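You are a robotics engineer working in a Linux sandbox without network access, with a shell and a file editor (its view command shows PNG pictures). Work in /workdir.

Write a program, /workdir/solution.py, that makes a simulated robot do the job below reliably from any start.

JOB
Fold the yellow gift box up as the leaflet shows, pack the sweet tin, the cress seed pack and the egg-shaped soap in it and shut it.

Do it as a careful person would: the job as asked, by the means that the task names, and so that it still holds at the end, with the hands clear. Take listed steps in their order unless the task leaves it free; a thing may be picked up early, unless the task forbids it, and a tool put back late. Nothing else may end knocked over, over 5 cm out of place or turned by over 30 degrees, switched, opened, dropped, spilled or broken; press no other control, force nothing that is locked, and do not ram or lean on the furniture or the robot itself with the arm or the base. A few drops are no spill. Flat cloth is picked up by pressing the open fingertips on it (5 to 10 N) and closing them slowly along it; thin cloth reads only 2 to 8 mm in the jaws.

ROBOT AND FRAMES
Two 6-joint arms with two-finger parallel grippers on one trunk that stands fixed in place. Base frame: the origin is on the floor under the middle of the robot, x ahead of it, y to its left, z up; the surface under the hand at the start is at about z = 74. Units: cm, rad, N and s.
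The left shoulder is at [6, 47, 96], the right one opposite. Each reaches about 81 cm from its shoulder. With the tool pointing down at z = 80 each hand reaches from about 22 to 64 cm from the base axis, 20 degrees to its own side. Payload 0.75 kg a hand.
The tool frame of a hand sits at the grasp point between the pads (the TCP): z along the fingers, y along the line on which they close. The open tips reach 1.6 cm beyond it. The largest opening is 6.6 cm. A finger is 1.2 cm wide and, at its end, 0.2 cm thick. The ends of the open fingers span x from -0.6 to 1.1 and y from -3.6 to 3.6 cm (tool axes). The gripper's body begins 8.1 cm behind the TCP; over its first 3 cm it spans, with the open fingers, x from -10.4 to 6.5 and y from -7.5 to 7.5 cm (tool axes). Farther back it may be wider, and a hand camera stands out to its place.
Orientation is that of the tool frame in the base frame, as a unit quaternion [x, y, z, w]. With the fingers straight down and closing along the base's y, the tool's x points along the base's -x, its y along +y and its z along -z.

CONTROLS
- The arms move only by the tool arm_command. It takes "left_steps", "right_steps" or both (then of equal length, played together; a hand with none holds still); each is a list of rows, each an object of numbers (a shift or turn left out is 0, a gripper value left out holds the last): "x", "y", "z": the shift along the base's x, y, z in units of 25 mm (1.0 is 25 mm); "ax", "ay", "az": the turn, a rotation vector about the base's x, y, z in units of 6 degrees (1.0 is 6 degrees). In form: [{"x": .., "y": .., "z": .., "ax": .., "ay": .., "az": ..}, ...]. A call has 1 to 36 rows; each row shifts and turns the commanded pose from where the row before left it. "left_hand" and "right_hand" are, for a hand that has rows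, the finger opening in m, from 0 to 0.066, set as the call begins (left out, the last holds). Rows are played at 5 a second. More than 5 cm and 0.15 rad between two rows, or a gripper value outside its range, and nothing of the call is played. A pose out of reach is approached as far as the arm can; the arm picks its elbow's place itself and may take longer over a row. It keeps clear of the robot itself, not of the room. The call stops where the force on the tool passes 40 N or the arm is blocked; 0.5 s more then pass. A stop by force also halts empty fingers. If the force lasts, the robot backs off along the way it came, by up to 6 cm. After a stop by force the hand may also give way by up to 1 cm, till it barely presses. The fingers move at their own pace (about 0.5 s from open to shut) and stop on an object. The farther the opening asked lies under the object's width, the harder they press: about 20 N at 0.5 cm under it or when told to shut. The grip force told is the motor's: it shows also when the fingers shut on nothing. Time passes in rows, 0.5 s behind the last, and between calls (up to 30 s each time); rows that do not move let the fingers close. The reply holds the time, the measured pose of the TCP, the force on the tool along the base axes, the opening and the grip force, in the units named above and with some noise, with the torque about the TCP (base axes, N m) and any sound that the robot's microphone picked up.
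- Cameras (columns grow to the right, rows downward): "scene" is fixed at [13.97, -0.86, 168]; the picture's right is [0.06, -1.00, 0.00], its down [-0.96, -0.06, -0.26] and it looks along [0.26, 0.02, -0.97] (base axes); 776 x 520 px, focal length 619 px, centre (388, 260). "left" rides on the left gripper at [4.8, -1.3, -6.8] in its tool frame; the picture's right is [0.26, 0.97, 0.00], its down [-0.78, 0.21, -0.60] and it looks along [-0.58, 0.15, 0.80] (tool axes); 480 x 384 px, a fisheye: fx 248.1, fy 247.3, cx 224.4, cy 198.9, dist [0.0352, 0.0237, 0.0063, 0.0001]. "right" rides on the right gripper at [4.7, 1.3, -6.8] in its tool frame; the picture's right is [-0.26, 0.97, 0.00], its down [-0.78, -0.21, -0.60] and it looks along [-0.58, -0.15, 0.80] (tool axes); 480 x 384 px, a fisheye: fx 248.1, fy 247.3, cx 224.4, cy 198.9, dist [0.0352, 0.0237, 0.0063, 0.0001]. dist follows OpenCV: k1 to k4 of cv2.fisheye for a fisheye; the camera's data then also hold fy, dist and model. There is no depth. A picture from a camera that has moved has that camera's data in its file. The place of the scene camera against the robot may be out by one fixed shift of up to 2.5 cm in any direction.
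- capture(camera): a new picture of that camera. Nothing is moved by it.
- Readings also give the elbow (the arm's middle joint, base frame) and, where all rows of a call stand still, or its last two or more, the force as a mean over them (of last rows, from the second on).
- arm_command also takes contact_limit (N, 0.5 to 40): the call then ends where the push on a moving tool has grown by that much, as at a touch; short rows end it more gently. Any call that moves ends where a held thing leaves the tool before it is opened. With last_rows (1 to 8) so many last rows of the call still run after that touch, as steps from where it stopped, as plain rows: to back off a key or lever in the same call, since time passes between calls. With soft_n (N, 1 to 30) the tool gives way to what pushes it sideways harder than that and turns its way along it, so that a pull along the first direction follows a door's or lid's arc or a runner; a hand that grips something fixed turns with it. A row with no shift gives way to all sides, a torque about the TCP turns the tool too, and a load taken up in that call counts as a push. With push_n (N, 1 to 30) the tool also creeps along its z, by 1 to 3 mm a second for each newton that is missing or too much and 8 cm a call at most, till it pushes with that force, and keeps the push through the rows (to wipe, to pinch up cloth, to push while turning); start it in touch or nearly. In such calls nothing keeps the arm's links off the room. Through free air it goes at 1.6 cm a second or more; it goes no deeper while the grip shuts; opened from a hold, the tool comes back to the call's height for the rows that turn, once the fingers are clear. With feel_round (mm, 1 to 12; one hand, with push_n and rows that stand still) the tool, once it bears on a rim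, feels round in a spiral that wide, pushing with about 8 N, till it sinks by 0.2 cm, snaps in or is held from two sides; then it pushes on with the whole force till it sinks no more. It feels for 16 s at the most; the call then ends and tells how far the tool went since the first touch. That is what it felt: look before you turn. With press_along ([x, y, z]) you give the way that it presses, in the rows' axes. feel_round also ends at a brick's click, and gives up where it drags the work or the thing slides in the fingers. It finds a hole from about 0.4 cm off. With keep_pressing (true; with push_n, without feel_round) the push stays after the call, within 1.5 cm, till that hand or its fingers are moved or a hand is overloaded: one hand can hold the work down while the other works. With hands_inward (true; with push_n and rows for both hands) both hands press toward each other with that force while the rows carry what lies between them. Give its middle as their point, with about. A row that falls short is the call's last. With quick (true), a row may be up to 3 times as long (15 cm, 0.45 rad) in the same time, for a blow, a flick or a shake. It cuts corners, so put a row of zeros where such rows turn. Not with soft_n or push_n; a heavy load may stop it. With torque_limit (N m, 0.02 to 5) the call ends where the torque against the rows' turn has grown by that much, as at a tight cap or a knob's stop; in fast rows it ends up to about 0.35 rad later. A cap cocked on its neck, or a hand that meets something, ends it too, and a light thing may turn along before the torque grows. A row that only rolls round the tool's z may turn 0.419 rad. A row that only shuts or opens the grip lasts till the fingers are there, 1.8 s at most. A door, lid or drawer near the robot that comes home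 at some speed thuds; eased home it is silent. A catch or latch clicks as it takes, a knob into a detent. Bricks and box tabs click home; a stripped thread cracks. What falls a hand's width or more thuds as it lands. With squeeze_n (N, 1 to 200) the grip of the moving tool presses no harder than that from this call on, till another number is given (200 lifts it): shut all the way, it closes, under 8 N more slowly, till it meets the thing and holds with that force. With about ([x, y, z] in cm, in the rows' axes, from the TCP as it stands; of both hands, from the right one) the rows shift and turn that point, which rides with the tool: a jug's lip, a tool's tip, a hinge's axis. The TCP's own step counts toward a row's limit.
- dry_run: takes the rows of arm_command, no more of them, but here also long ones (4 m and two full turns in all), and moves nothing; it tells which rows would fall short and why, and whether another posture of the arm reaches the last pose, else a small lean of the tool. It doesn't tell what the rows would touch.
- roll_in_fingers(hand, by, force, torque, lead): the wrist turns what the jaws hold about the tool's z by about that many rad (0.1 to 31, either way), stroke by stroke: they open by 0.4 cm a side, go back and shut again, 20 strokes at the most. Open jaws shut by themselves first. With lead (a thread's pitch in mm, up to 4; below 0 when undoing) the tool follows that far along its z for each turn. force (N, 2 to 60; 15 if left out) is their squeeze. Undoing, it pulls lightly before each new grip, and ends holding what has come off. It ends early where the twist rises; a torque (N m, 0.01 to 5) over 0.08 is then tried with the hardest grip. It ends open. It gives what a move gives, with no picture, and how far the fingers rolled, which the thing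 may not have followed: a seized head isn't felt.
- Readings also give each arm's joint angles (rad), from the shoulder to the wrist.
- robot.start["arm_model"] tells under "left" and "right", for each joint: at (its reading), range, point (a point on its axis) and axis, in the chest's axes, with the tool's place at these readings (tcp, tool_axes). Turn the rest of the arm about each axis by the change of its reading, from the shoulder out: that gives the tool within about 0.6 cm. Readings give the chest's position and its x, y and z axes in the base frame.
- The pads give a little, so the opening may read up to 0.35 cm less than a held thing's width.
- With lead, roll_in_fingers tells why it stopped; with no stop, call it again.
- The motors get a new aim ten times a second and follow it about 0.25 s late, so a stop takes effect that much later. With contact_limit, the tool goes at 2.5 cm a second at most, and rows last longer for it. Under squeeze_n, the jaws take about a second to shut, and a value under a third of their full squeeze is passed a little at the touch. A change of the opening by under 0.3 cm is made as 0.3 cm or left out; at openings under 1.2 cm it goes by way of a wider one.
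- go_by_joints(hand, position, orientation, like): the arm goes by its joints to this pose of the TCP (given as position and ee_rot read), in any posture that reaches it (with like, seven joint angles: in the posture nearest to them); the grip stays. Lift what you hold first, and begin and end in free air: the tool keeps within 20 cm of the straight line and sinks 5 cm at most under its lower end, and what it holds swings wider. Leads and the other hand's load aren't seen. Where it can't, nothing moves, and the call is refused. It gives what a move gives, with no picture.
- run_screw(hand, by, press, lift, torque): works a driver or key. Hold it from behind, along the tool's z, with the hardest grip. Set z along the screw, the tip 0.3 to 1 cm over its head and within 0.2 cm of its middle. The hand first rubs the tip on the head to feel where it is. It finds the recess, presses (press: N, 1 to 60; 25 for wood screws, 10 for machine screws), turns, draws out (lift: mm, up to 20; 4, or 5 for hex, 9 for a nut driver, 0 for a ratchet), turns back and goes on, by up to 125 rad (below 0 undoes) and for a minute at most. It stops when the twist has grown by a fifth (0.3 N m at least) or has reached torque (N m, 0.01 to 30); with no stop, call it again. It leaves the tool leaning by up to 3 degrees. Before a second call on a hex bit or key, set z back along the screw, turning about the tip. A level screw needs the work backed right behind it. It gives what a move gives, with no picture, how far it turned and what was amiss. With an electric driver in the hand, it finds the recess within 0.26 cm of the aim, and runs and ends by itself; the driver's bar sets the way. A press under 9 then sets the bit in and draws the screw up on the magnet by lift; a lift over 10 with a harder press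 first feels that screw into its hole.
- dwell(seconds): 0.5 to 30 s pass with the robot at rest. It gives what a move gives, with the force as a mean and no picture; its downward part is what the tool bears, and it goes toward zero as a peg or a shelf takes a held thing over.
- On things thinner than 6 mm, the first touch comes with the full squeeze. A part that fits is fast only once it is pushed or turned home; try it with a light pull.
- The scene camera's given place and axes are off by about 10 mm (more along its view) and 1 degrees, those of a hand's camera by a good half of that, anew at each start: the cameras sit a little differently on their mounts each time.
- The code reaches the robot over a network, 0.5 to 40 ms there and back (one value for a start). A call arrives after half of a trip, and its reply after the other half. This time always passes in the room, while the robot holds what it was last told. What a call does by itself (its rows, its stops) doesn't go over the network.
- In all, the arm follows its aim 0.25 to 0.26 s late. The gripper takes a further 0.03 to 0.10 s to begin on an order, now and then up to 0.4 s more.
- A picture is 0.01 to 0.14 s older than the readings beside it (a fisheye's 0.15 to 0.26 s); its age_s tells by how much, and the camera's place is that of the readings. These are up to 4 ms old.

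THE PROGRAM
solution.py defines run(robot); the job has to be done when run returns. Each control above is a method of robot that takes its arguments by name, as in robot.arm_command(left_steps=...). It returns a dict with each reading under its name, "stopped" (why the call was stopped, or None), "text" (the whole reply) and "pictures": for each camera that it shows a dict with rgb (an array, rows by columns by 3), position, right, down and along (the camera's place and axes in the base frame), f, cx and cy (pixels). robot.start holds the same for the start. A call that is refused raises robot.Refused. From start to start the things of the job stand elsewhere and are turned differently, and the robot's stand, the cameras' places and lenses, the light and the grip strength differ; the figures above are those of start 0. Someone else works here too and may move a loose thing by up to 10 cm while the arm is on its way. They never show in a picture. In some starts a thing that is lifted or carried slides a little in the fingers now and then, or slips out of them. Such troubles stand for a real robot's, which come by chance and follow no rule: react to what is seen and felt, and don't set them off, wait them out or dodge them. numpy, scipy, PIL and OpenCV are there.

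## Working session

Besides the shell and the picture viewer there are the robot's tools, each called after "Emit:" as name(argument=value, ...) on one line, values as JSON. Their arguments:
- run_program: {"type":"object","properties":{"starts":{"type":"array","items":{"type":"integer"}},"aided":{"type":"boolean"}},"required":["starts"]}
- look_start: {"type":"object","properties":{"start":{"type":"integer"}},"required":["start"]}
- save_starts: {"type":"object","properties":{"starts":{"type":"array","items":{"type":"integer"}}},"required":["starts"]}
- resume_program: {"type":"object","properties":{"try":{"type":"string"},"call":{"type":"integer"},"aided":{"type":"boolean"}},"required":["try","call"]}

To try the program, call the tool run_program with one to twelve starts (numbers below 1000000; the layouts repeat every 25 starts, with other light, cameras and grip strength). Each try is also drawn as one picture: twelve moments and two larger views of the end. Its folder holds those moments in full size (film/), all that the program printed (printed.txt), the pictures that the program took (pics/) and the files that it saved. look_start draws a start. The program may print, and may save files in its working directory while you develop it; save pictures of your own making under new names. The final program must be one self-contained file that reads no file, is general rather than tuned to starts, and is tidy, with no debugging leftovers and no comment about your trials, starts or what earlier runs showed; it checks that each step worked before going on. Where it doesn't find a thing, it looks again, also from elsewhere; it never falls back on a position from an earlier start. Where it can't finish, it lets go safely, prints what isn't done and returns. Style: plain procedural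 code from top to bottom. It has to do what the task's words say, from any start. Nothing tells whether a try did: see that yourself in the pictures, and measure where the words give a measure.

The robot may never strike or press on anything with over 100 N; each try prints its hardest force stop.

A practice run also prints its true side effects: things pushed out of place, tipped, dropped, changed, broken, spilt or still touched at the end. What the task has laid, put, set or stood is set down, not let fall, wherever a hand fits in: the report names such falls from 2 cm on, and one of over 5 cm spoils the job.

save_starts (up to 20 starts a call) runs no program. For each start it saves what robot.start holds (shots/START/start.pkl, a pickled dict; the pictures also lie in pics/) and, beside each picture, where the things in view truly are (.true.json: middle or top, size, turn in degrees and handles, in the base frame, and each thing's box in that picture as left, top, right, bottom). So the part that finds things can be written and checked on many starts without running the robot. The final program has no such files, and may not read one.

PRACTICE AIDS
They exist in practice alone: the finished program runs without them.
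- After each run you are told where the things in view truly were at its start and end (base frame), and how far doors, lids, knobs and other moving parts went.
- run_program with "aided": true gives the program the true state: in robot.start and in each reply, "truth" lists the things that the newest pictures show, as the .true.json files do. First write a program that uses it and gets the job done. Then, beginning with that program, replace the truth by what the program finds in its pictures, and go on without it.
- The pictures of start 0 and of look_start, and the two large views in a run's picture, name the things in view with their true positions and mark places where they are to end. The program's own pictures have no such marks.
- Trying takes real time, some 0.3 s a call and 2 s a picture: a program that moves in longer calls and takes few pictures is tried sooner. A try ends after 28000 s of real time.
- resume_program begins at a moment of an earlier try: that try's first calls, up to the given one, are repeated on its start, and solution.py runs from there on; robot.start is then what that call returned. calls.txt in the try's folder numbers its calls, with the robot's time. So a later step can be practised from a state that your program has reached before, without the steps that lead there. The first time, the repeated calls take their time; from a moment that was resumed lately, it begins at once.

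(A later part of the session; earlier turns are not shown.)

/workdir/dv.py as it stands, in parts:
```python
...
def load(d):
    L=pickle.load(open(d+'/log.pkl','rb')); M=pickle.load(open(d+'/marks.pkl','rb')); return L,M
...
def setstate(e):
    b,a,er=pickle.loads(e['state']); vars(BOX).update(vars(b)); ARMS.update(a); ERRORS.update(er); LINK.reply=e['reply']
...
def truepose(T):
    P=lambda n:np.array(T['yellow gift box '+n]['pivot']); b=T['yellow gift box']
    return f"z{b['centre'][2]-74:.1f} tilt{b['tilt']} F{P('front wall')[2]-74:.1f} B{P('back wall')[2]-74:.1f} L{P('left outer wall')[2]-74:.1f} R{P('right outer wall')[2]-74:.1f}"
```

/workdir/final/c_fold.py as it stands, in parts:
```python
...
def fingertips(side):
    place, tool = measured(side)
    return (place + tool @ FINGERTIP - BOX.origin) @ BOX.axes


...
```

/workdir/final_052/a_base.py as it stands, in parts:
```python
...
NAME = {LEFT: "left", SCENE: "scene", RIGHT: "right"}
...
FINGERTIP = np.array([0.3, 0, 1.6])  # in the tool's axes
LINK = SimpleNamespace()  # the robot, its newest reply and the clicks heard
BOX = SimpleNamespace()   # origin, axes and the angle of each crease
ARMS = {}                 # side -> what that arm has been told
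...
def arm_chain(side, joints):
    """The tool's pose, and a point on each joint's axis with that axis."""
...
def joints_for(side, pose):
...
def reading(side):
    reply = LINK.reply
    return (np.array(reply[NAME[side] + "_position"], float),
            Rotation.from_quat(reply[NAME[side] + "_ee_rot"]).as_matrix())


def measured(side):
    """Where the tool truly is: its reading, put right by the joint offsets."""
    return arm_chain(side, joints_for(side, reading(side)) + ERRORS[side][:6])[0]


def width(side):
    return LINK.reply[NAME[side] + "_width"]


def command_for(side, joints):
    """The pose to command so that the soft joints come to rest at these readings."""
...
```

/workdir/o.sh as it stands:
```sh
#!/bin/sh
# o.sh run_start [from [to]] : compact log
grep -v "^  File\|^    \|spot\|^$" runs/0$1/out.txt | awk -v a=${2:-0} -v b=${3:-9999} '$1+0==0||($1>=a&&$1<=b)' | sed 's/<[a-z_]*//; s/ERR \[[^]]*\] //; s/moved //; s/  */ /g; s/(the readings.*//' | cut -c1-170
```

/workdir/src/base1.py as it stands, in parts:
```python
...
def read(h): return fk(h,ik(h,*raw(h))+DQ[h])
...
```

```bash
cd /workdir && cat > t34.py <<'E'
from dv import *
import kin
G=dict(vars(kin)); G['HANDS']=('left','right'); exec(open('src/chk.py').read(),G)
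np.set_printoptions(precision=1,suppress=True,linewidth=200)
for d in sorted(sum((glob.glob('runs/0'+a) for a in sys.argv[2:]),[])):
    L,M=load(d); print(d); n={-1:0,1:0}
    for e in L:
        if e['call']!='arm_command': continue
        setstate(e)
        for s in(-1,1):
            p,t=ARMS[s].aim; f=(p+t@FINGERTIP-BOX.origin)@BOX.axes
            if np.linalg.norm(f-[s*8.2,-.3,1.7])<.05 and width(s)<2.5:
                n[s]+=1
                if n[s] not in eval(sys.argv[1]): continue
                z=BOX.axes.T@t[:,2]; G['WORST'].clear(); G['check']({NAME[k]:measured(k) for k in(-1,1)},{NAME[k]:width(k) for k in(-1,1)})
                r=e['reply']
                print(NAME[s][0],n[s],round(np.degrees(np.arctan2(-s*z[0],-z[2]))),'w',width(s),'ff',r[NAME[s]+'_finger_force'],'tip',fingertips(s),'F',r[NAME[s]+'_wrist_force']@BOX.axes,'hold',fingertips(-s),'F',r[NAME[-s]+'_wrist_force']@BOX.axes,G['WORST'].get('hands',''),'*'*('click' in r['text']))
E
python t34.py "(5,7,9,11)" 54_start29 54_start32 54_start2 54_start1 54_start34
```

```text
runs/054_start1
r 5 0 w 0.53 ff 33.3 tip [ 8.1 -0.1  2. ] F [ 9.8 -5.2  6.1] hold [-6.2  5.3  3.2] F [-1.5  0.   9.2]  
r 7 -8 w 0.65 ff 32.8 tip [8.2 0.  2. ] F [11.8 -4.7  4.5] hold [-6.2  5.3  3.3] F [-1.7 -0.8  9.6]  
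r 9 -14 w 0.87 ff 33.3 tip [8.2 0.1 2.5] F [15.4 -7.9 11.3] hold [-6.3  5.4  3.3] F [-3.4  0.3 12. ]  
l 5 0 w 0.53 ff 32.7 tip [-8.2  0.2  2.5] F [-12.6  -7.2  10.9] hold [ 8.5 -2.4  3.4] F [ 5.1 -0.3 17.1] (1.6, 'rrail', 'lrail') 
l 7 -8 w 0.65 ff 32.7 tip [-8.2  0.2  2.5] F [-12.3  -7.9   7.7] hold [ 8.5 -2.3  3.4] F [ 4.6 -1.1 17.3] (0.4, 'lrail', 'rrail') 
l 9 -14 w 0.88 ff 33.3 tip [-8.3  0.2  2.5] F [-14.3  -6.2   9.6] hold [ 8.5 -2.3  3.4] F [ 6.3 -1.5 16.8] (1.0, 'lrail', 'rrail') *
runs/054_start2
r 5 0 w 0.53 ff 33.4 tip [ 7.9 -0.1  2.3] F [ 5.7 -4.5  8.8] hold [-6.6  5.4  3.3] F [-0.4  0.9  7.4]  
r 7 -8 w 0.62 ff 33.0 tip [ 7.9 -0.   2.3] F [10.1 -7.1  9.1] hold [-6.6  5.4  3.3] F [-1.   1.3  8.3]  
r 9 -14 w 0.9 ff 32.7 tip [8.1 0.  2.3] F [11.6 -5.9  7.9] hold [-6.6  5.4  3.3] F [-1.5  0.1  8.1]  
l 5 0 w 0.53 ff 32.6 tip [-8.2 -0.1  2.2] F [-11.3  -7.6   8.8] hold [ 8.4 -2.4  3.3] F [ 2.9 -0.8 15.8] (1.5, 'lrail', 'rrail') 
l 7 -8 w 0.64 ff 32.9 tip [-8.2 -0.1  2.2] F [-12.   -6.    6.6] hold [ 8.4 -2.3  3.3] F [ 3.3 -1.3 14.7] (0.5, 'rrail', 'lrail') 
l 9 -14 w 0.92 ff 33.2 tip [-8.3  0.1  2.3] F [-14.1  -8.2   8. ] hold [ 8.5 -2.3  3.3] F [ 4.  -1.2 17.5] (1.0, 'lrail', 'rrail') 
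runs/054_start29
r 5 0 w 0.55 ff 20.6 tip [ 8.  -0.   2.5] F [11.2 -6.5  3.1] hold [-6.9  5.8  3.4] F [-1.8 -0.4  1.1]  
r 7 -8 w 0.61 ff 22.6 tip [8.  0.3 2.8] F [12.3 -5.3  2.6] hold [-7.1  6.   3.3] F [-1.4  0.   1.3]  
r 9 -14 w 0.73 ff 27.3 tip [8.  0.4 3.1] F [13.1 -6.6  5.1] hold [-7.2  6.1  3.3] F [-1.7 -0.2  1.3]  
r 11 -20 w 0.82 ff 30.1 tip [7.7 0.7 3.9] F [18.8 -9.  13.1] hold [-7.5  6.5  3.5] F [-5.8  0.5  4.8]  
l 5 0 w 0.53 ff 32.9 tip [-8.1 -0.2  2. ] F [-13.6  -8.5   7.9] hold [ 8.6 -2.   3.4] F [ 3.3  0.9 10.1] (1.8, 'rrail', 'lrail') 
l 7 -8 w 0.63 ff 32.7 tip [-8.2 -0.1  2. ] F [-12.9  -7.2   5.8] hold [ 8.6 -2.   3.4] F [3.5 0.3 9.5] (0.6, 'lrail', 'rrail') 
l 9 -14 w 0.79 ff 33.0 tip [-8.1  0.2  2.7] F [-19.9  -9.   13. ] hold [ 8.8 -2.   3.4] F [ 5.  -0.7 12.8] (0.6, 'lrail', 'rrail') 
l 11 -20 w 0.9 ff 32.7 tip [-7.8  0.4  3.7] F [-25.3 -12.   21.1] hold [ 9.1 -1.8  3.4] F [ 7.2 -2.2 16. ] (0.4, 'lrail', 'rrail') 
runs/054_start32
r 5 0 w 0.56 ff 25.0 tip [8.1 0.1 2.6] F [10.2 -5.6  2.3] hold [-6.6  5.7  3.3] F [1.1 0.1 0.6]  
r 7 -8 w 0.6 ff 25.6 tip [8.  0.4 2.8] F [10.7 -5.8  4.6] hold [-6.8  5.9  3.3] F [-1.2  0.1 -0.9]  
r 9 -14 w 0.76 ff 25.2 tip [8.1 0.5 3. ] F [13.9 -6.4  4.5] hold [-6.8  5.9  3.3] F [-1.8  0.8  0.2]  *
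l 5 0 w 0.56 ff 18.4 tip [-8.   0.1  2.8] F [-10.3  -6.8   2.3] hold [ 8.6 -2.2  3.5] F [-0.  -1.1  1.1] (1.8, 'rrail', 'lrail') 
l 7 -8 w 0.6 ff 20.4 tip [-7.9  0.3  3. ] F [-10.8  -6.1   1.8] hold [ 8.7 -2.2  3.4] F [ 1.4 -0.3 -0.2] (0.4, 'rrail', 'lrail') *
l 9 -14 w 0.76 ff 23.7 tip [-7.9  0.5  3.2] F [-12.3  -5.8   5.2] hold [ 8.7 -2.1  3.4] F [ 1.2 -0.5  2.4] (0.5, 'lrail', 'rrail') 
runs/054_start34
r 5 0 w 0.56 ff 19.1 tip [8.2 0.1 2.4] F [10.5 -6.3  9.7] hold [-6.5  5.3  3.1] F [-2.8 -0.9  9.1]  
r 7 -8 w 0.66 ff 22.0 tip [8.2 0.1 2.3] F [11.9 -8.9 10.2] hold [-6.5  5.3  3.1] F [-2.3 -0.9  8.4]  *
r 9 -14 w 0.94 ff 26.5 tip [8.3 0.2 2.3] F [13.5 -6.8  8.2] hold [-6.5  5.3  3.1] F [-2.4 -0.4  9.2]  
l 5 0 w 0.54 ff 27.0 tip [-7.9 -0.3  2.2] F [-10.9  -6.9   9.8] hold [ 8.6 -2.6  4.1] F [ 7.4 -2.  21.8] (1.6, 'rrail', 'lrail') 
l 7 -8 w 0.62 ff 27.4 tip [-8.  -0.2  2.2] F [-9.9 -5.   7.4] hold [ 8.6 -2.6  4.1] F [ 7.8 -2.6 21.4] (1.1, 'lrail', 'rrail') 
l 9 -14 w 0.88 ff 26.7 tip [-8.  -0.   2.2] F [-12.2  -5.5   5.6] hold [ 8.6 -2.6  4.1] F [ 8.  -1.8 22.8] (1.6, 'lrail', 'rrail') 
```

```bash
cd /workdir && cat > t35.py <<'E'
from dv import *
np.set_printoptions(precision=1,suppress=True,linewidth=200)
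for d in sorted(sum((glob.glob('runs/0'+a) for a in sys.argv[2:]),[])):
    L,M=load(d); print(d); s=int(sys.argv[1]); k=0
    for e in L:
        if e['call']!='arm_command': continue
        setstate(e); r=e['reply']
        if ARMS[-s].load[2]==-15 or k:
            k+=1
            if k>11: break
            print(e['n'],'w',width(s),'tip',fingertips(s),'F',r[NAME[s]+'_wrist_force']@BOX.axes,'| hold',width(-s),fingertips(-s),'F',r[NAME[-s]+'_wrist_force']@BOX.axes,ARMS[-s].load[2],r['stopped'] or '')
E
python t35.py 1 54_start32 54_start2; python t35.py -1 54_start32 54_start29
```

```text
runs/054_start2
219 w 0.0 tip [17.8 -0.3  1.2] F [ 3.8 -5.6  4.1] | hold 0.07 [-6.5  5.2  3.3] F [-1.6 -2.6  7.5] -15.0 
220 w 0.0 tip [16.8 -0.3  3.5] F [ 1.3 -1.2 -5.9] | hold 0.07 [-6.5  5.2  3.3] F [-1.3 -2.6  8.6] -15.0 
221 w 4.99 tip [14.7 -0.2  5.3] F [ 2.   0.3 -6.8] | hold 0.07 [-6.5  5.2  3.3] F [-1.7 -2.5  7.4] -15.0 
222 w 4.99 tip [ 9.9 -0.1  7.7] F [ 7.5 -7.1  2.1] | hold 0.07 [-6.5  5.2  3.3] F [-1.7 -1.6  7.4] -15.0 
223 w 5.01 tip [ 6.4 -0.1  4.4] F [ 6.8 -3.1  5.3] | hold 0.07 [-6.5  5.2  3.3] F [-2.3 -1.2  7.9] -15.0 
224 w 3.93 tip [ 6.4 -0.3  3.7] F [ 7.7 -4.9  4.6] | hold 0.07 [-6.5  5.2  3.3] F [-2.3 -2.6  8.3] -15.0 
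225 w 3.33 tip [ 6.7 -0.2  3. ] F [ 6.9 -4.2  3.5] | hold 0.07 [-6.5  5.3  3.3] F [-0.1  1.5  8.2] -15.0 
226 w 2.55 tip [ 6.9 -0.2  2.5] F [ 6.  -4.6  4. ] | hold 0.07 [-6.6  5.4  3.3] F [0.1 1.3 7.2] -15.0 
227 w 1.7 tip [ 7.3 -0.1  2.3] F [-4.3  2.3  7.8] | hold 0.07 [-6.6  5.5  3.3] F [-1.1  1.6  7.8] -15.0 
228 w 0.57 tip [ 7.8 -0.1  2.4] F [-5.3  2.3  3.3] | hold 0.07 [-6.7  5.5  3.3] F [-0.3  1.7  7.8] -15.0 
229 w 0.67 tip [ 7.8 -0.1  2.4] F [-7.1  3.6  3.8] | hold 0.07 [-6.6  5.5  3.3] F [-0.6  1.9  7.8] -15.0 
runs/054_start32
225 w 0.0 tip [18.  -0.2  1.3] F [ 2.9 -6.6  4. ] | hold 0.1 [-6.6  5.5  3.2] F [-2.7 -0.2  8.2] -15.0 
226 w 0.0 tip [16.9 -0.1  3.7] F [ 1.6 -1.4 -7.1] | hold 0.1 [-6.6  5.5  3.2] F [-3.4 -0.6  8.3] -15.0 
227 w 4.96 tip [14.7 -0.2  5.3] F [ 2.1 -1.6 -6.1] | hold 0.1 [-6.6  5.5  3.2] F [-1.9 -1.5  8.9] -15.0 
228 w 4.96 tip [10.1 -0.1  7.7] F [ 6.6 -7.8  1.6] | hold 0.1 [-6.6  5.5  3.2] F [-2.4 -1.1  9.1] -15.0 
229 w 4.96 tip [6.4 0.  4.5] F [ 7.  -3.4  3.5] | hold 0.1 [-6.6  5.5  3.2] F [-2.3 -0.1  8.4] -15.0 
230 w 3.96 tip [ 6.6 -0.1  3.8] F [ 7.8 -5.3  4.8] | hold 0.1 [-6.6  5.5  3.2] F [-2.8 -1.5  9. ] -15.0 
231 w 3.16 tip [6.9 0.1 3.1] F [ 8.  -5.1  4.6] | hold 0.1 [-6.6  5.5  3.2] F [-2.6 -1.5  9.6] -15.0 
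232 w 2.56 tip [ 7.2 -0.1  2.4] F [ 8.4 -3.9  3.9] | hold 0.1 [-6.6  5.6  3.2] F [-2.5 -0.6  8.5] -15.0 
233 w 1.76 tip [ 7.5 -0.1  2.2] F [ 2.9 -1.7  0.2] | hold 0.1 [-6.6  5.6  3.2] F [-0.   1.   2.1] -15.0 stopped in row 1 (right hand): the held thing left the tool; the commanded pose is now the measured one
234 w 1.76 tip [ 7.5 -0.1  2.2] F [-8.5  5.5 -5.9] | hold 0.1 [-6.6  5.6  3.2] F [0.3 0.1 1. ] -15.0 
235 w 0.58 tip [8.  0.2 2.6] F [-7.6  5.9 -6. ] | hold 0.1 [-6.7  5.8  3.3] F [-0.3 -0.6  2.1] -15.0 
runs/054_start29
184 w 0.09 tip [-6.5  5.1  3.2] F [-3.8 -2.   9. ] | hold 0.0 [ 2.  -1.6  1.9] F [ 3.  -5.  12.5] -15.0 
185 w 0.09 tip [-6.5  5.1  3.2] F [-1.9 -2.1  9. ] | hold 0.0 [ 2.  -1.5  1.8] F [-1.7 -1.6 13.2] -18.0 
187 w 0.09 tip [-6.5  5.1  3.2] F [-1.4 -2.   9.1] | hold 0.0 [ 2.1 -1.6  1.4] F [-4.7  4.9 -1.2] 0.0 
188 w 0.07 tip [-6.5  5.1  3.2] F [-1.7 -1.5  7.9] | hold 0.0 [ 2.3 -8.8  7. ] F [ 0.6 -1.4 -6. ] 0.0 
189 w 0.07 tip [-6.5  5.1  3.2] F [-1.3 -1.8  8.4] | hold 6.6 [24.5 -5.1 14.9] F [-0.5 -0.6 -5.6] 0.0 
192 w 0.07 tip [-6.6  5.1  3.2] F [-1.4 -1.   8. ] | hold 6.0 [11.7  8.7  3.4] F [  2.2 -13.5   5.5] 0.0 
193 w 0.07 tip [-6.6  5.1  3.2] F [-0.7 -1.6  7.4] | hold 6.0 [6.8 5.2 3.2] F [  5.1 -11.1   5.8] 0.0 
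194 w 0.07 tip [-6.6  5.1  3.2] F [-1.  -0.3  8.6] | hold 6.0 [6.7 5.2 3.2] F [  5.1 -12.2   4.8] 0.0 
195 w 0.07 tip [-6.6  5.1  3.2] F [-1.8 -0.5  7.3] | hold 0.36 [6.5 5.1 3.2] F [  4.2 -11.5   5.1] 0.0 
196 w 0.07 tip [-6.5  5.1  3.2] F [-1.1 -0.6  7.1] | hold 6.6 [13.   5.2  6.1] F [-2.3 12.4 -7.6] 0.0 
197 w 0.07 tip [-6.5  5.1  3.2] F [-1.4 -0.5  7.5] | hold 6.6 [24.6 -5.2 14.8] F [-3.2 11.  -1.3] 0.0 
runs/054_start32
191 w 0.1 tip [-6.3  5.3  3.3] F [-2.6 -2.9  8.8] | hold 0.0 [ 2.  -1.5  2. ] F [ 0.3 -1.2 12.4] -15.0 
192 w 0.1 tip [-6.3  5.4  3.3] F [-2.6 -1.5  7. ] | hold 0.0 [ 2.1 -1.5  1.8] F [ 0.7 -1.8 12.6] -18.0 
194 w 0.1 tip [-6.3  5.4  3.3] F [-2.7 -1.4  7.7] | hold 0.0 [ 2.2 -1.7  1.5] F [-4.3  2.7 -0.5] 0.0 
195 w 0.1 tip [-6.3  5.4  3.3] F [-1.4 -1.3  8.1] | hold 0.0 [ 2.2 -8.8  7. ] F [-0.3  0.2 -5.1] 0.0 
196 w 0.1 tip [-6.2  5.4  3.3] F [-2.  -1.3  6.9] | hold 6.6 [24.7 -5.3 14.8] F [-0.5 -1.  -5.7] 0.0 
199 w 0.1 tip [-6.3  5.2  3.2] F [-1.3 -0.1  7.1] | hold 6.0 [11.6  8.7  3.4] F [  2.1 -12.8   4.9] 0.0 
200 w 0.1 tip [-6.3  5.2  3.2] F [-1.6 -0.8  7.6] | hold 6.0 [6.8 5.2 3.3] F [  3.9 -11.8   5.6] 0.0 
201 w 0.1 tip [-6.3  5.2  3.2] F [-1.3 -1.8  8.3] | hold 6.0 [6.7 5.2 3.3] F [  4.7 -11.5   5.2] 0.0 
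202 w 0.1 tip [-6.3  5.3  3.2] F [-1.3 -0.7  7.2] | hold 0.36 [6.4 5.1 3.2] F [ 3.3 -5.3  2.9] 0.0 
203 w 0.1 tip [-6.3  5.2  3.2] F [-2.2 -0.5  7.7] | hold 6.6 [12.9  5.   6.2] F [-3.1 11.4 -6.8] 0.0 
204 w 0.1 tip [-6.3  5.2  3.2] F [-0.7 -0.1  6.3] | hold 6.6 [24.7 -5.4 14.8] F [-2.4 10.8 -1.4] 0.0 
```

```bash
cd /workdir && cat > t36.py <<'E'
from dv import *
np.set_printoptions(precision=1,suppress=True,linewidth=200)
for d in sorted(sum((glob.glob('runs/0'+a) for a in sys.argv[1:]),[])):
    try: L,M=load(d)
    except Exception: continue
    L=[e for e in L if e['call']=='arm_command']
    for a,e,b in zip(L,L[1:],L[2:]):
        r=e['reply']; st=r['stopped'] or ''
        short=re.search(r"as the arm can: rows? (\d+)", r["text"])
        if not st and not short: continue
        setstate(e); o='left' if '(right hand)' in st else 'right' if '(left hand)' in st else None
        stage=next((k for k,v in M.items() if v[0]>=e['n']),'?')
        if not o: print(d[5:],e['n'],stage,'SHORT',st[:60]); continue
        g=lambda x,k:np.array(x['reply'][o+k])
        print(d[5:],e['n'],stage[:10],st[11:62],'| other load',ARMS[-1 if o=='left' else 1].load[2],'Fz',[g(x,'_wrist_force')[2].item() for x in(a,e,b)],'dp',g(b,'_position')-g(a,'_position'))
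E
python t36.py 54_* 52_* | cut -c1-190
```

```text
052_start10 419 ? row 2 (right hand): the held thing left the tool; t | other load 0.0 Fz [1.8, 0.7, 1.3] dp [0.3 0.2 0. ]
052_start12 401 ? row 2 (right hand): the held thing left the tool; t | other load 0.0 Fz [1.4, -1.2, -0.5] dp [0.6 0.4 0. ]
052_start16 397 ? row 3 (right hand): the held thing left the tool; t | other load 0.0 Fz [2.4, 0.2, -1.7] dp [0.4 0.3 0. ]
052_start2 507 ? row 2 (right hand): the held thing left the tool; t | other load 0.0 Fz [2.7, 0.4, 0.3] dp [0.3 0.1 0. ]
052_start5 488 fold_lid_f row 1 (right hand): the held thing left the tool; t | other load 0.0 Fz [2.4, 0.8, -1.0] dp [0.5 0.3 0. ]
054_start1 343 ? SHORT 
054_start1 344 ? SHORT 
054_start1 345 ? SHORT 
054_start1 346 ? SHORT 
054_start1 347 ? SHORT 
054_start25 351 pack_all row 10 (right hand): the held thing left the tool;  | other load 0.0 Fz [-0.6, 0.1, 1.9] dp [-0.  0. -0.]
054_start29 226 fold_right row 1 (right hand): the held thing left the tool; t | other load -15.0 Fz [7.7, 0.4, 1.5] dp [0. 0. 0.]
054_start32 233 fold_right row 1 (right hand): the held thing left the tool; t | other load -15.0 Fz [8.5, 2.1, 1.0] dp [0. 0. 0.]
054_start32 302 fold_left_ row 1 (left hand): the held thing left the tool; th | other load -15.0 Fz [11.0, 1.1, 0.7] dp [ 0.  -0.1 -0. ]
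054_start33 10 prepare SHORT 
054_start33 400 fold_lid_f row 2 (right hand): the held thing left the tool; t | other load 0.0 Fz [2.4, 0.6, -0.1] dp [0.4 0.3 0. ]
054_start34 393 fold_lid_f row 2 (right hand): the held thing left the tool; t | other load 0.0 Fz [1.7, -1.8, -1.9] dp [0.4 0.2 0. ]
054_start36 386 fold_lid_f row 3 (right hand): the held thing left the tool; t | other load 0.0 Fz [2.2, 0.1, 0.3] dp [0.4 0.3 0. ]
```

```bash
cd /workdir; cat > t37.py <<'E'
from dv import *
np.set_printoptions(precision=1,suppress=True,linewidth=200)
d=glob.glob('runs/0'+sys.argv[1])[0]; L,M=load(d); a,b=map(int,sys.argv[2:4])
for e in L:
    if e['call']!='arm_command' or not a<=e['n']<=b: continue
    setstate(e); r=e['reply']
    print(e['n'],*[f"| {NAME[s][0]} w{width(s)} meas-aim {measured(s)[0]-ARMS[s].aim[0]} cmd-read {ARMS[s].command[0]-reading(s)[0]} F{np.array(r[NAME[s]+'_wrist_force'])} L{ARMS[s].load[2]:.0f}" for s in(-1,1)],(r['stopped'] or '')[:30])
E
python t37.py 54_start32 231 236;  python t37.py 54_start32 244 262; python t37.py 54_start25 349 360
```

```text
231 | l w0.1 meas-aim [ 0.2  0.  -0. ] cmd-read [-0.1  0.1 -0.3] F[-1.7  2.5  9.6] L-15 | r w3.16 meas-aim [0.4 0.  0.3] cmd-read [-0.1  0.7  0.7] F[-4.4 -8.4  4.6] L0 
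232 | l w0.1 meas-aim [0.3 0.1 0. ] cmd-read [-0.2 -0.  -0.3] F[-0.8  2.4  8.5] L-15 | r w2.56 meas-aim [0.2 0.2 0.2] cmd-read [0.1 0.6 0.8] F[-3.2 -8.7  3.9] L0 
233 | l w0.1 meas-aim [0.3 0.1 0. ] cmd-read [-0.3 -0.  -0.3] F[1.  0.1 2.1] L-15 | r w1.76 meas-aim [0.2 0.3 0.3] cmd-read [ 0.1 -0.2  0.3] F[-1.5 -3.   0.2] L0 stopped in row 1 (right hand):
234 | l w0.1 meas-aim [0.3 0.1 0. ] cmd-read [-0.3 -0.  -0.3] F[ 0.1 -0.3  1. ] L-15 | r w1.76 meas-aim [0.2 0.3 0.3] cmd-read [-0.1  0.   0.5] F[ 4.8  8.9 -5.9] L0 
235 | l w0.1 meas-aim [0.5 0.2 0.1] cmd-read [-0.4 -0.1 -0.4] F[-0.6  0.3  2.1] L-15 | r w0.58 meas-aim [0.5 0.2 0.9] cmd-read [0.  0.2 0.7] F[ 5.2  8.1 -6. ] L0 
236 | l w0.1 meas-aim [0.4 0.2 0.1] cmd-read [-0.3 -0.1 -0.3] F[-0.4  0.6  0.7] L-15 | r w0.7 meas-aim [0.2 0.3 0.6] cmd-read [0.3 0.1 0.9] F[ 4.6  9.9 -6.7] L0 
244 | l w0.1 meas-aim [0.6 0.3 0.1] cmd-read [-0.5 -0.2 -0.4] F[ 1.1  1.  -0.4] L-15 | r w3.04 meas-aim [0.5 0.4 1.2] cmd-read [-0.2  0.3 -0.2] F[-3.2 -9.1  3.6] L0 
245 | l w0.08 meas-aim [0.5 0.3 0.1] cmd-read [-0.5 -0.2 -0.4] F[ 0.2  0.9 -0.3] L-15 | r w3.04 meas-aim [0.4 0.6 1. ] cmd-read [-0.2 -0.2  0.5] F[ 4.5  9.1 -4.3] L0 
246 | l w0.08 meas-aim [0.5 0.3 0.1] cmd-read [-0.5 -0.2 -0.4] F[ 0.   0.5 -0.4] L-15 | r w6.56 meas-aim [0.4 0.5 1.1] cmd-read [-0.2 -0.5 -0.1] F[ 6.8  6.  -2.6] L0 
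249 | l w0.08 meas-aim [0.5 0.3 0.1] cmd-read [-0.5 -0.2 -0.4] F[ 0.8 -0.2  0.6] L-15 | r w3.44 meas-aim [0.2 0.2 0.8] cmd-read [0.4 0.3 0.1] F[-3.7 -6.9  3.2] L0 
250 | l w0.1 meas-aim [0.6 0.4 0.1] cmd-read [-0.6 -0.3 -0.4] F[0.9 0.7 0.3] L-15 | r w0.58 meas-aim [0.3 0.2 0.5] cmd-read [0.2 0.4 0.4] F[-4.5 -8.5  3.8] L0 
251 | l w0.1 meas-aim [0.8 0.2 0.7] cmd-read [-0.2 -0.9  1.4] F[-0.2  2.3 -7.2] L0 | r w0.56 meas-aim [0.4 0.  0.5] cmd-read [0.1 0.5 0.4] F[-4.8 -9.7  5.2] L0 
252 | l w4.98 meas-aim [ 0.8 -0.4  1.4] cmd-read [-0.4  0.3  0. ] F[ 6.5 -2.9 -6.8] L0 | r w0.56 meas-aim [0.4 0.1 0.5] cmd-read [0.1 0.4 0.4] F[-4.1 -7.6  2.7] L0 
253 | l w6.58 meas-aim [ 0.8 -0.3  1.5] cmd-read [-0.3 -0.2  0.1] F[ 1.1  1.4 -5.5] L0 | r w0.56 meas-aim [0.4 0.2 0.5] cmd-read [0.1 0.4 0.4] F[-3.  -5.6  3.5] L0 
256 | l w6.58 meas-aim [ 0.8 -0.3  1.5] cmd-read [-0.1 -0.3  0.5] F[ 1.3  0.4 -4. ] L0 | r w0.56 meas-aim [0.3 0.2 0.5] cmd-read [-0.1  0.5  0.4] F[-2.7 -9.6  3.9] L0 
257 | l w6.58 meas-aim [ 0.8 -0.3  1.5] cmd-read [-0.1 -0.3  0.5] F[ 1.1  0.8 -4.7] L0 | r w0.56 meas-aim [0.2 0.  0.3] cmd-read [-0.2  0.5  0. ] F[-2.9 -8.7  4.1] L-5 
258 | l w6.58 meas-aim [ 0.8 -0.3  1.5] cmd-read [-0.1 -0.3  0.5] F[ 0.  -0.3 -5. ] L0 | r w0.56 meas-aim [0.2 0.1 0.2] cmd-read [-0.2  0.5  0.1] F[-3.5 -9.5  5.4] L-5 
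259 | l w6.58 meas-aim [ 0.5 -0.2  0.9] cmd-read [-0.2  0.2  0.1] F[ 7.1 -5.9 -1.3] L0 | r w0.56 meas-aim [0.2 0.1 0. ] cmd-read [-0.2  0.5  0.1] F[-2.9 -8.7  4.7] L-5 
262 | l w5.98 meas-aim [ 0.1 -0.4  0.8] cmd-read [ 0.4 -0.1  0.3] F[-7.5  2.8  4.6] L0 | r w0.56 meas-aim [ 0.2  0.1 -0. ] cmd-read [-0.2  0.4  0.1] F[-2.5 -7.2  4.7] L-5 
349 | l w6.57 meas-aim [-0.1  0.1 -0.1] cmd-read [0.1 0.1 0.6] F[ 3.  -1.5  1.2] L0 | r w6.59 meas-aim [-0.   0.   0.1] cmd-read [ 0.8 -0.1  0.7] F[-6.8 -0.2  5.6] L0 
350 | l w6.57 meas-aim [-0.1  0.1 -0.1] cmd-read [0.1 0.1 0.6] F[ 2.6 -0.4 -0.6] L0 | r w4.47 meas-aim [0. 0. 0.] cmd-read [ 0.8 -0.1  0.7] F[-6.3  1.2  2.2] L0 
351 | l w6.57 meas-aim [-0.1  0.1 -0.1] cmd-read [0.2 0.  0.6] F[ 1.7 -0.1  0.1] L0 | r w2.14 meas-aim [ 5.9 -6.6 -0. ] cmd-read [-5.6  6.8  1. ] F[-3.6 -2.3  0.5] L0 stopped in row 10 (right hand)
352 | l w6.57 meas-aim [-0.1  0.1 -0.1] cmd-read [0.2 0.  0.6] F[ 2.5 -0.3  1.9] L0 | r w0.0 meas-aim [0.7 0.2 0.7] cmd-read [-0.5  0.3  0.3] F[ 4.4  5.5 -4.6] L0 
353 | l w6.57 meas-aim [-0.1  0.1 -0.1] cmd-read [0.2 0.  0.6] F[ 1.  -1.3  0.7] L0 | r w6.59 meas-aim [0.5 0.4 0.8] cmd-read [ 0.1 -0.1  0.6] F[ 0.6  0.7 -4.2] L0 
357 | l w6.57 meas-aim [-0.1  0.1 -0.1] cmd-read [0.2 0.  0.6] F[-0.5  0.3  0.7] L0 | r w6.59 meas-aim [0.4 0.2 0.3] cmd-read [-0.3 -0.3 -0.1] F[1.5 2.  3.7] L0 
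359 | l w6.57 meas-aim [-0.1  0.1 -0.1] cmd-read [0.2 0.  0.6] F[ 0.9 -0.5  0.3] L0 | r w6.59 meas-aim [0.2 0.2 0.3] cmd-read [-0.1 -0.3 -0.1] F[1.8 1.6 3.6] L0 
360 | l w6.57 meas-aim [-0.1  0.1 -0.1] cmd-read [0.2 0.  0.6] F[ 1.4 -0.7  0.1] L0 | r w6.59 meas-aim [ 0.1 -0.   0.2] cmd-read [0.6 0.1 0.4] F[-6.6 -2.6  4.7] L0 
```

```bash
cd /workdir && cat > t38.py <<'E'
from dv import *
np.set_printoptions(precision=1,suppress=True,linewidth=200)
def est(s):
    r=LINK.reply; a=ARMS[s]; keep=a.load,a.drift
    a.load,a.drift=-np.array(r[NAME[s]+'_wrist_force']),np.zeros(6)
    c=command_for(s,joints_for(s,reading(s))); a.load,a.drift=keep
    return c[0]-a.command[0]
for d in sorted(sum((glob.glob('runs/0'+a) for a in sys.argv[1:]),[])):
    try: L,M=load(d)
    except Exception: continue
    L=[e for e in L if e['call']=='arm_command']; E=[]
    for e in L: setstate(e); E.append([est(-1),est(1)])
    E=np.array(E); first=next((i for i,e in enumerate(L) if e['reply']['stopped'] or 'as the arm can' in e['reply']['text']),len(L))
    if first==len(L):
        if '054' in d: print(d[5:],'no stop: mean',E.mean(0).ravel(),'sd',E.std(0).ravel().round(2).tolist())
        continue
    i=first; print(d[5:],L[i]['n'],(L[i]['reply']['stopped'] or 'short')[11:70],'before',E[max(0,i-5):i].mean(0).ravel(),'after',E[i+1:i+4].mean(0).ravel() if len(E)>i+1 else '')
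E
python t38.py 49_* 50_* 51_* 52_* 53_* 54_* 2>&1 | cut -c1-190
```

```text
049_start12 62 row 1 (right hand): the force on the tool passed its limit  before [ 0.   0.  -0.1  0.4 -0.2  0.3] after 
049_start14 137 row 1 (left hand): the force on the tool passed its limit a before [ 0.  -0.4  0.5  0.3 -0.1 -0.1] after 
049_start19 209 row 1 (left hand): the force on the tool passed its limit a before [-0.1 -0.3  0.4  0.6 -0.2 -0.2] after 
052_start10 419 row 2 (right hand): the held thing left the tool; the comma before [0.8 0.3 0.3 0.1 0.  0.3] after [ 0.8  0.4  0.5 -0.5  0.2  0.6]
052_start12 401 row 2 (right hand): the held thing left the tool; the comma before [ 1.   0.4  0.5  0.4 -0.1  0.5] after [0.4 0.2 0.5 0.3 0.4 1.4]
052_start16 397 row 3 (right hand): the held thing left the tool; the comma before [ 0.4  0.3  0.2 -0.  -0.1  0.2] after [0.2 0.2 0.7 0.2 0.6 1.6]
052_start2 507 row 2 (right hand): the held thing left the tool; the comma before [ 0.6  0.2  0.3  0.1 -0.   0.3] after [0.8 0.3 0.7 0.1 0.5 1.2]
052_start5 488 row 1 (right hand): the held thing left the tool; the comma before [0.7 0.3 0.3 0.3 0.2 0.6] after [ 0.2  0.1  0.4 -0.4  0.3  0.8]
054_start1 343  before [-0.4 -1.7  1.1 -0.   0.6  0.4] after [-0.2 -0.7  0.7  3.  -0.9 -4.1]
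054_start2 no stop: mean [ 0.1 -0.   0.2  0.   0.2  0.2] sd [0.47, 0.42, 0.41, 0.5, 0.54, 0.47]
054_start25 351 row 10 (right hand): the held thing left the tool; the comm before [-0.2 -0.  -0.2  0.2  0.2  0.2] after [-0.  -0.1 -0.2  0.5 -0.1  0.4]
054_start28 no stop: mean [ 0.2 -0.   0.2  0.   0.1  0.1] sd [0.5, 0.48, 0.44, 0.5, 0.56, 0.44]
054_start29 226 row 1 (right hand): the held thing left the tool; the comma before [ 0.1 -0.2  0.5  0.   0.9  0.7] after [ 1.1  0.1  1.4  0.8 -0.8  0.5]
054_start31 no stop: mean [ 0.2 -0.   0.1  0.   0.1  0.1] sd [0.6, 0.5, 0.44, 0.51, 0.58, 0.46]
054_start32 233 row 1 (right hand): the held thing left the tool; the comma before [ 0.1 -0.2  0.5  0.1  0.8  0.8] after [ 0.8 -0.2  1.6  0.7 -0.7  0.5]
054_start33 10  before [ 0.1 -0.3  0.  -0.2  0.1  0.1] after [ 0.2  0.3  0.2 -0.1  0.1  0. ]
054_start34 393 row 2 (right hand): the held thing left the tool; the comma before [ 1.   0.4  0.4 -0.   0.   0.3] after [-0.1 -0.2  0.6 -0.1  0.4  1. ]
054_start36 386 row 3 (right hand): the held thing left the tool; the comma before [1.  0.6 0.1 0.5 0.2 0.8] after [0.4 0.4 0.2 0.  0.5 1.2]
```

```bash
cd /workdir && cat > t39.py <<'E'
from dv import *
np.set_printoptions(precision=1,suppress=True,linewidth=200)
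def parts(s):
    r=LINK.reply; a=ARMS[s]; q=joints_for(s,reading(s)); (p,t),pts,ax=arm_chain(s,q)
    tau=np.cross(ax,p-pts)@r[NAME[s]+'_wrist_force']/100+ax@r[NAME[s]+'_ft_torque']
    keep=a.load,a.drift; a.load,a.drift=np.zeros(3),np.zeros(6); c=joints_for(s,command_for(s,q)); a.load,a.drift=keep
    return tau,joints_for(s,a.command)-c,c
T,Dq=[],[]
for n in (2,28,31):
    L,M=load(f'runs/054_start{n}')
    for e in L:
        if e['call']=='arm_command':
            setstate(e)
            for s in(-1,1): t,dq,_=parts(s); T.append(t); Dq.append(dq)
T,Dq=np.array(T),np.array(Dq); K=np.array([np.polyfit(T[:,j],Dq[:,j],1) for j in range(6)])
print('K',K.T*1000,'res',(Dq-T*K[:,0]-K[:,1]).std(0)*1000,'raw',Dq.std(0)*1000)
def est(s): t,_,c=parts(s); return arm_chain(s,c+K[:,0]*t)[0][0]-ARMS[s].command[0]
for d in sorted(sum((glob.glob('runs/0'+a) for a in sys.argv[1:]),[])):
    try: L,M=load(d)
    except Exception: continue
    L=[e for e in L if e['call']=='arm_command']; E=[]
    for e in L: setstate(e); E.append([est(-1),est(1)])
    E=np.array(E); first=next((i for i,e in enumerate(L) if e['reply']['stopped'] or 'as the arm can' in e['reply']['text']),len(L))
    if first==len(L):
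        if '054' in d: print(d[5:],'no stop: mean',E.mean(0).ravel(),'sd',E.std(0).ravel().round(2).tolist())
        continue
    i=first; print(d[5:],L[i]['n'],(L[i]['reply']['stopped'] or 'short')[11:50],'before',E[max(0,i-5):i].mean(0).ravel(),'after',E[i+1:i+4].mean(0).ravel() if len(E)>i+1 else '',[L[i]['reply'][h+'_wrist_force'] for h in('left','right')])
E
python t39.py 49_* 52_* 53_* 54_* 2>&1 | cut -c1-220
```

```text
K [[ -4.6  -5.   -3.6  -8.3  -2.8 -37.8]
 [  1.2   0.    0.8  -0.2  -1.2  -0.2]] res [5.7 7.6 5.  7.  7.1 6.8] raw [ 6.6 14.4  8.3  7.8  7.8  8.2]
049_start12 62 row 1 (right hand): the force on the to before [ 0.   0.  -0.1  0.2 -0.1  0.2] after  [[0.2, 0.1, -0.2], [-0.3, -0.7, 2.9]]
049_start14 137 row 1 (left hand): the force on the too before [ 0.1 -0.1 -0.   0.3 -0.2  0.1] after  [[-0.5, 1.6, 1.7], [5.6, 1.7, -2.3]]
049_start19 209 row 1 (left hand): the force on the too before [ 0.5  0.3 -0.1  0.4 -0.3  0. ] after  [[-1.5, 3.0, 1.7], [-0.1, -1.7, -0.1]]
052_start10 419 row 2 (right hand): the held thing left before [0.3 0.1 0.3 0.1 0.  0.2] after [ 0.5  0.2  0.5 -0.   0.4  0.9] [[-2.4, 0.8, 0.7], [-0.3, -0.5, -0.8]]
052_start12 401 row 2 (right hand): the held thing left before [ 0.4  0.1  0.5  0.2 -0.1  0.5] after [0.4 0.2 0.5 0.3 0.4 1.5] [[-0.4, -0.9, -1.2], [5.6, 4.1, 1.8]]
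052_start16 397 row 3 (right hand): the held thing left before [ 0.1  0.2  0.3  0.  -0.   0.2] after [0.3 0.2 0.7 0.1 0.6 1.7] [[1.0, -0.5, 0.2], [3.0, 2.4, 0.9]]
052_start2 507 row 2 (right hand): the held thing left before [ 0.2  0.   0.3  0.1 -0.   0.3] after [0.5 0.  0.7 0.1 0.5 1.4] [[-2.0, 0.2, 0.4], [-2.7, -2.9, -1.2]]
052_start5 488 row 1 (right hand): the held thing left before [0.3 0.1 0.3 0.1 0.1 0.5] after [0.3 0.1 0.4 0.  0.4 1. ] [[0.0, -1.1, 0.8], [-1.5, -0.9, 0.2]]
054_start1 343  before [ 0.4 -0.2  0.8  0.3 -0.1  0.2] after [ 0.2 -0.2  0.7  2.8 -0.4 -4.1] [[-1.9, 5.8, 3.0], [4.6, 7.1, -6.1]]
054_start2 no stop: mean [0.1 0.  0.1 0.1 0.  0.1] sd [0.21, 0.18, 0.36, 0.25, 0.27, 0.4]
054_start25 351 row 10 (right hand): the held thing lef before [-0.  -0.1 -0.2  0.1  0.2  0.2] after [ 0.  -0.1 -0.2  0.5  0.1  0.5] [[1.7, -0.1, 0.1], [-3.6, -2.3, 0.5]]
054_start28 no stop: mean [ 0.2 -0.   0.1  0.1  0.   0.1] sd [0.23, 0.18, 0.37, 0.24, 0.27, 0.37]
054_start29 226 row 1 (right hand): the held thing left before [ 0.1 -0.1  0.4  0.3  0.3  0.6] after [ 0.9 -0.   1.5  0.4  0.2  0.8] [[-1.5, -0.7, 0.4], [-3.0, -4.7, 0.8]]
054_start31 no stop: mean [ 0.1 -0.   0.1  0.1  0.   0.1] sd [0.22, 0.2, 0.38, 0.24, 0.3, 0.4]
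054_start32 233 row 1 (right hand): the held thing left before [ 0.1 -0.2  0.4  0.4  0.2  0.7] after [ 0.8 -0.3  1.7  0.4  0.1  0.7] [[1.0, 0.1, 2.1], [-1.5, -3.0, 0.2]]
054_start33 10  before [ 0.2 -0.1  0.  -0.1  0.2  0.1] after [ 0.2  0.1  0.2 -0.   0.2  0. ] [[4.2, -5.0, -1.8], [1.7, 1.7, 0.3]]
054_start34 393 row 2 (right hand): the held thing left before [0.4 0.  0.4 0.  0.  0.3] after [ 0.1 -0.   0.5  0.1  0.5  1.2] [[0.9, 0.0, -1.8], [-0.4, -0.3, -0.9]]
054_start36 386 row 3 (right hand): the held thing left before [0.3 0.1 0.2 0.2 0.1 0.7] after [0.2 0.3 0.2 0.1 0.6 1.3] [[-0.6, -1.3, 0.1], [-0.6, -0.5, 0.6]]
```

```bash
cd /workdir && python t37.py 49_start12 60 66 | cut -c1-230; python t37.py 49_start14 136 139| cut -c1-230;  python t37.py 49_start19 208 211| cut -c1-230; grep -l "passed its limit" runs/05*/out.txt; python t36.py 50_* 51_* 53_* | cut -c1-170 | head
```

```text
60 | l w6.6 meas-aim [-0. -0.  0.] cmd-read [ 0.2 -0.1  0.6] F[ 0.1  0.4 -0.3] L0 | r w3.94 meas-aim [ 0.   0.1 -0.1] cmd-read [ 0.2 -0.2  0.7] F[ 6.3 -1.1 -5.7] L0 
61 | l w6.6 meas-aim [-0. -0.  0.] cmd-read [ 0.2 -0.1  0.6] F[ 0.1 -0.5 -0.7] L0 | r w3.94 meas-aim [0.  0.1 0. ] cmd-read [ 0.5 -0.3  0.2] F[-7.1  0.3 11.3] L0 
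62 | l w6.6 meas-aim [-0.  0.  0.] cmd-read [ 0.2 -0.1  0.6] F[ 0.2  0.1 -0.2] L0 | r w6.07 meas-aim [-0.9  0.5 -4.9] cmd-read [ 1.2 -0.9  5.5] F[-0.3 -0.7  2.9] L0 stopped in row 1 (right hand):
136 | l w6.61 meas-aim [ 0.2 -0.2  0.1] cmd-read [-0.5  0.2 -0.8] F[-2.9  7.4 16.8] L-13 | r w3.12 meas-aim [ 1.2 -2.2 -0. ] cmd-read [-0.7  2.8  0.8] F[ -7.7 -18.6  10.4] L0 
137 | l w6.61 meas-aim [ 0.2 -0.2  0.1] cmd-read [-0.5  0.2 -0.9] F[-0.5  1.6  1.7] L-13 | r w0.0 meas-aim [ 1.2 -2.2 -0.2] cmd-read [-0.7  2.7  1. ] F[ 5.6  1.7 -2.3] L0 stopped in row 1 (left hand): 
208 | l w6.6 meas-aim [0.8 0.2 0.1] cmd-read [-1.1 -0.1 -0.8] F[-0.1  6.  16.2] L-13 | r w3.14 meas-aim [ 1.4 -2.3 -0.1] cmd-read [-1.   2.8  1. ] F[-11.6 -17.3   9.9] L0 
209 | l w6.6 meas-aim [0.8 0.3 0.2] cmd-read [-1.1 -0.2 -0.9] F[-1.5  3.   1.7] L-13 | r w0.0 meas-aim [ 2.  -3.2 -0.4] cmd-read [-1.5  3.8  1.3] F[-0.1 -1.7 -0.1] L0 stopped in row 1 (left hand): 
```

```bash
cd /workdir && ./o.sh 54_start29 190 | cut -c1-220; python t34.py "range(1,10)" 54_start29 | grep "^l"; python - <<'E'
from dv import *
L,M=load('runs/054_start29')
for e in L:
    setstate(e)
    if ARMS[1].load[2]==-15 and e['n']>260 and e['call']=='arm_command' and width(-1)>1.5: print(e['n'],width(-1),fingertips(-1).round(1))
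T=L[-1]['truth']; print({k[16:]:v['now'] for k,v in T.items() if 'now' in v}, truepose(T))
E
```

```text
191 fold_right_side [478, 478] at [39.3 0.8] -78 [ 0.2 -0.1 0.8] tilt 0 F=95 lfe=-29 seenF89
195 squeezed 0.36
199 fold_ear [527, 526] at [39.3 0.8] -78 [ 0. -0. -0.2] tilt 0 rbe=91 seenF89
203 squeezed 0.33
207 fold_ear [481, 481] at [39.2 0.8] -78 [-0.1 0. -0.1] tilt 0 F=89 seenF88
210 bear slide_box 2 [-6.77 4.88 3.34] [-6.73 4.83 3.18]
213 slide_box [487, 486] at [37.6 0.1] -85 [-0.4 0.1 -0.3] tilt 0 seenF91
226 >> ['stopped in row 1 (right hand): the held thing left the tool; the commanded pose is now the measured one']
237 >> ['heard: click']
242 == mark fold_right_side t 484.8
244 hold_side_wall [408, 407] at [38.5 0.6] -84 [0.9 0.5 0.9] tilt 3 low=2 seenF90
246 pinch hold_side_wall 0.55
251 fold_left_side [410, 410] at [38.5 0.6] -85 [-0. 0.1 -0.7] tilt 0 rfe=89 riw=92 row=90 rwt=88 seenF90
254 bear slide_box 2 [ 8.13 -2.5 3.84] [ 8.18 -2.5 3.45]
257 slide_box [456, 456] at [37.7 1.3] -92 [-0.3 0.3 -0.2] tilt 0 seenF92
261 squeezed 0.36
265 fold_ear [526, 526] at [37.8 1.4] -92 [ 0.1 0.1 -0.1] tilt 0 lbe=94 seenF91
267 bear slide_box 1 [ 8.55 -2.34 3.5 ] [ 8.46 -2.31 3.43]
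270 slide_box [452, 490] at [38.9 -1. ] -101 [-0.1 0. 0.8] tilt 0 seenF89
274 squeezed 0.34
278 fold_ear [545, 545] at [39. -1.] -102 [ 0.1 -0. -0.7] tilt 0 lfe=94 seenF89
281 bear slide_box 2 [ 8.4 -2.16 3.86] [ 8.56 -2.2 3.43]
284 slide_box [535, 535] at [37.9 -3.1] -95 [-0.1 -0.1 0.4] tilt 0 seenF91
336 END lbe=90 lfe=90 liw=103 low=90 lwt=78 riw=86 rwt=95 widths 0.82 0.55
336 Traceback (most recent call last):
RuntimeError: the left wall's tab didn't click home
l 1 0 w 0.53 ff 33.4 tip [-8.  0.  2.] F [ 8.7  5.6 -2.8] hold [ 8.8 -2.   3.4] F [ 2.9  0.4 11.4] (1.8, 'lrail', 'rrail') 
l 2 7 w 0.65 ff 32.9 tip [-8.  -0.1  2.1] F [10.7  6.2 -2.5] hold [ 8.7 -2.   3.4] F [ 3.6  0.4 11.5]  
l 3 14 w 1.03 ff 33.2 tip [-7.8 -0.1  2.1] F [11.9  7.4  0.6] hold [ 8.7 -2.   3.4] F [ 2.  -0.5 11.5]  
l 4 7 w 0.65 ff 33.4 tip [-8.1 -0.2  2. ] F [-10.7  -6.2   8. ] hold [ 8.6 -2.   3.4] F [ 3.4  0.6 10.5]  
l 5 0 w 0.53 ff 32.9 tip [-8.1 -0.2  2. ] F [-13.6  -8.5   7.9] hold [ 8.6 -2.   3.4] F [ 3.3  0.9 10.1] (1.8, 'rrail', 'lrail') 
l 6 -4 w 0.55 ff 32.9 tip [-8.2 -0.2  2. ] F [-12.1  -7.5   5.8] hold [ 8.6 -2.   3.4] F [ 3.1 -1.  11. ] (1.0, 'rrail', 'lrail') 
l 7 -8 w 0.63 ff 32.7 tip [-8.2 -0.1  2. ] F [-12.9  -7.2   5.8] hold [ 8.6 -2.   3.4] F [3.5 0.3 9.5] (0.6, 'lrail', 'rrail') 
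l 8 -11 w 0.72 ff 33.4 tip [-8.1  0.   2.2] F [-14.3  -7.1   7.4] hold [ 8.7 -2.   3.4] F [ 3.8 -0.5 11.1] (0.7, 'lrail', 'rrail') 
l 9 -14 w 0.79 ff 33.0 tip [-8.1  0.2  2.7] F [-19.9  -9.   13. ] hold [ 8.8 -2.   3.4] F [ 5.  -0.7 12.8] (0.6, 'lrail', 'rrail') 
291 4.99 [-14.6  -0.3   5.3]
292 4.99 [-9.9 -0.1  7.7]
293 4.99 [-6.3 -0.1  4.5]
294 4.0 [-6.6 -0.2  3.8]
295 3.23 [-6.9 -0.   3. ]
296 2.58 [-7.1 -0.3  2.4]
297 1.76 [-7.5 -0.2  2.1]
{'left inner wall': 102.9, 'left wall top': 77.5, 'left front ear': 90.0, 'right inner wall': 85.7, 'left outer wall': 90.5, 'right wall top': 94.9, 'right outer wall': 90.5, 'left back ear': 90.0, 'right front ear': 90.0, 'right back ear': 90.0, 'back wall': 89.2, 'lid': 0.1, 'left lid wing': 0.2, 'front wall': 87.5, 'tuck flap': 0.0, 'right lid wing': 0.1} z0.5 tilt2 F0.4 B0.1 L0.8 R0.2
```

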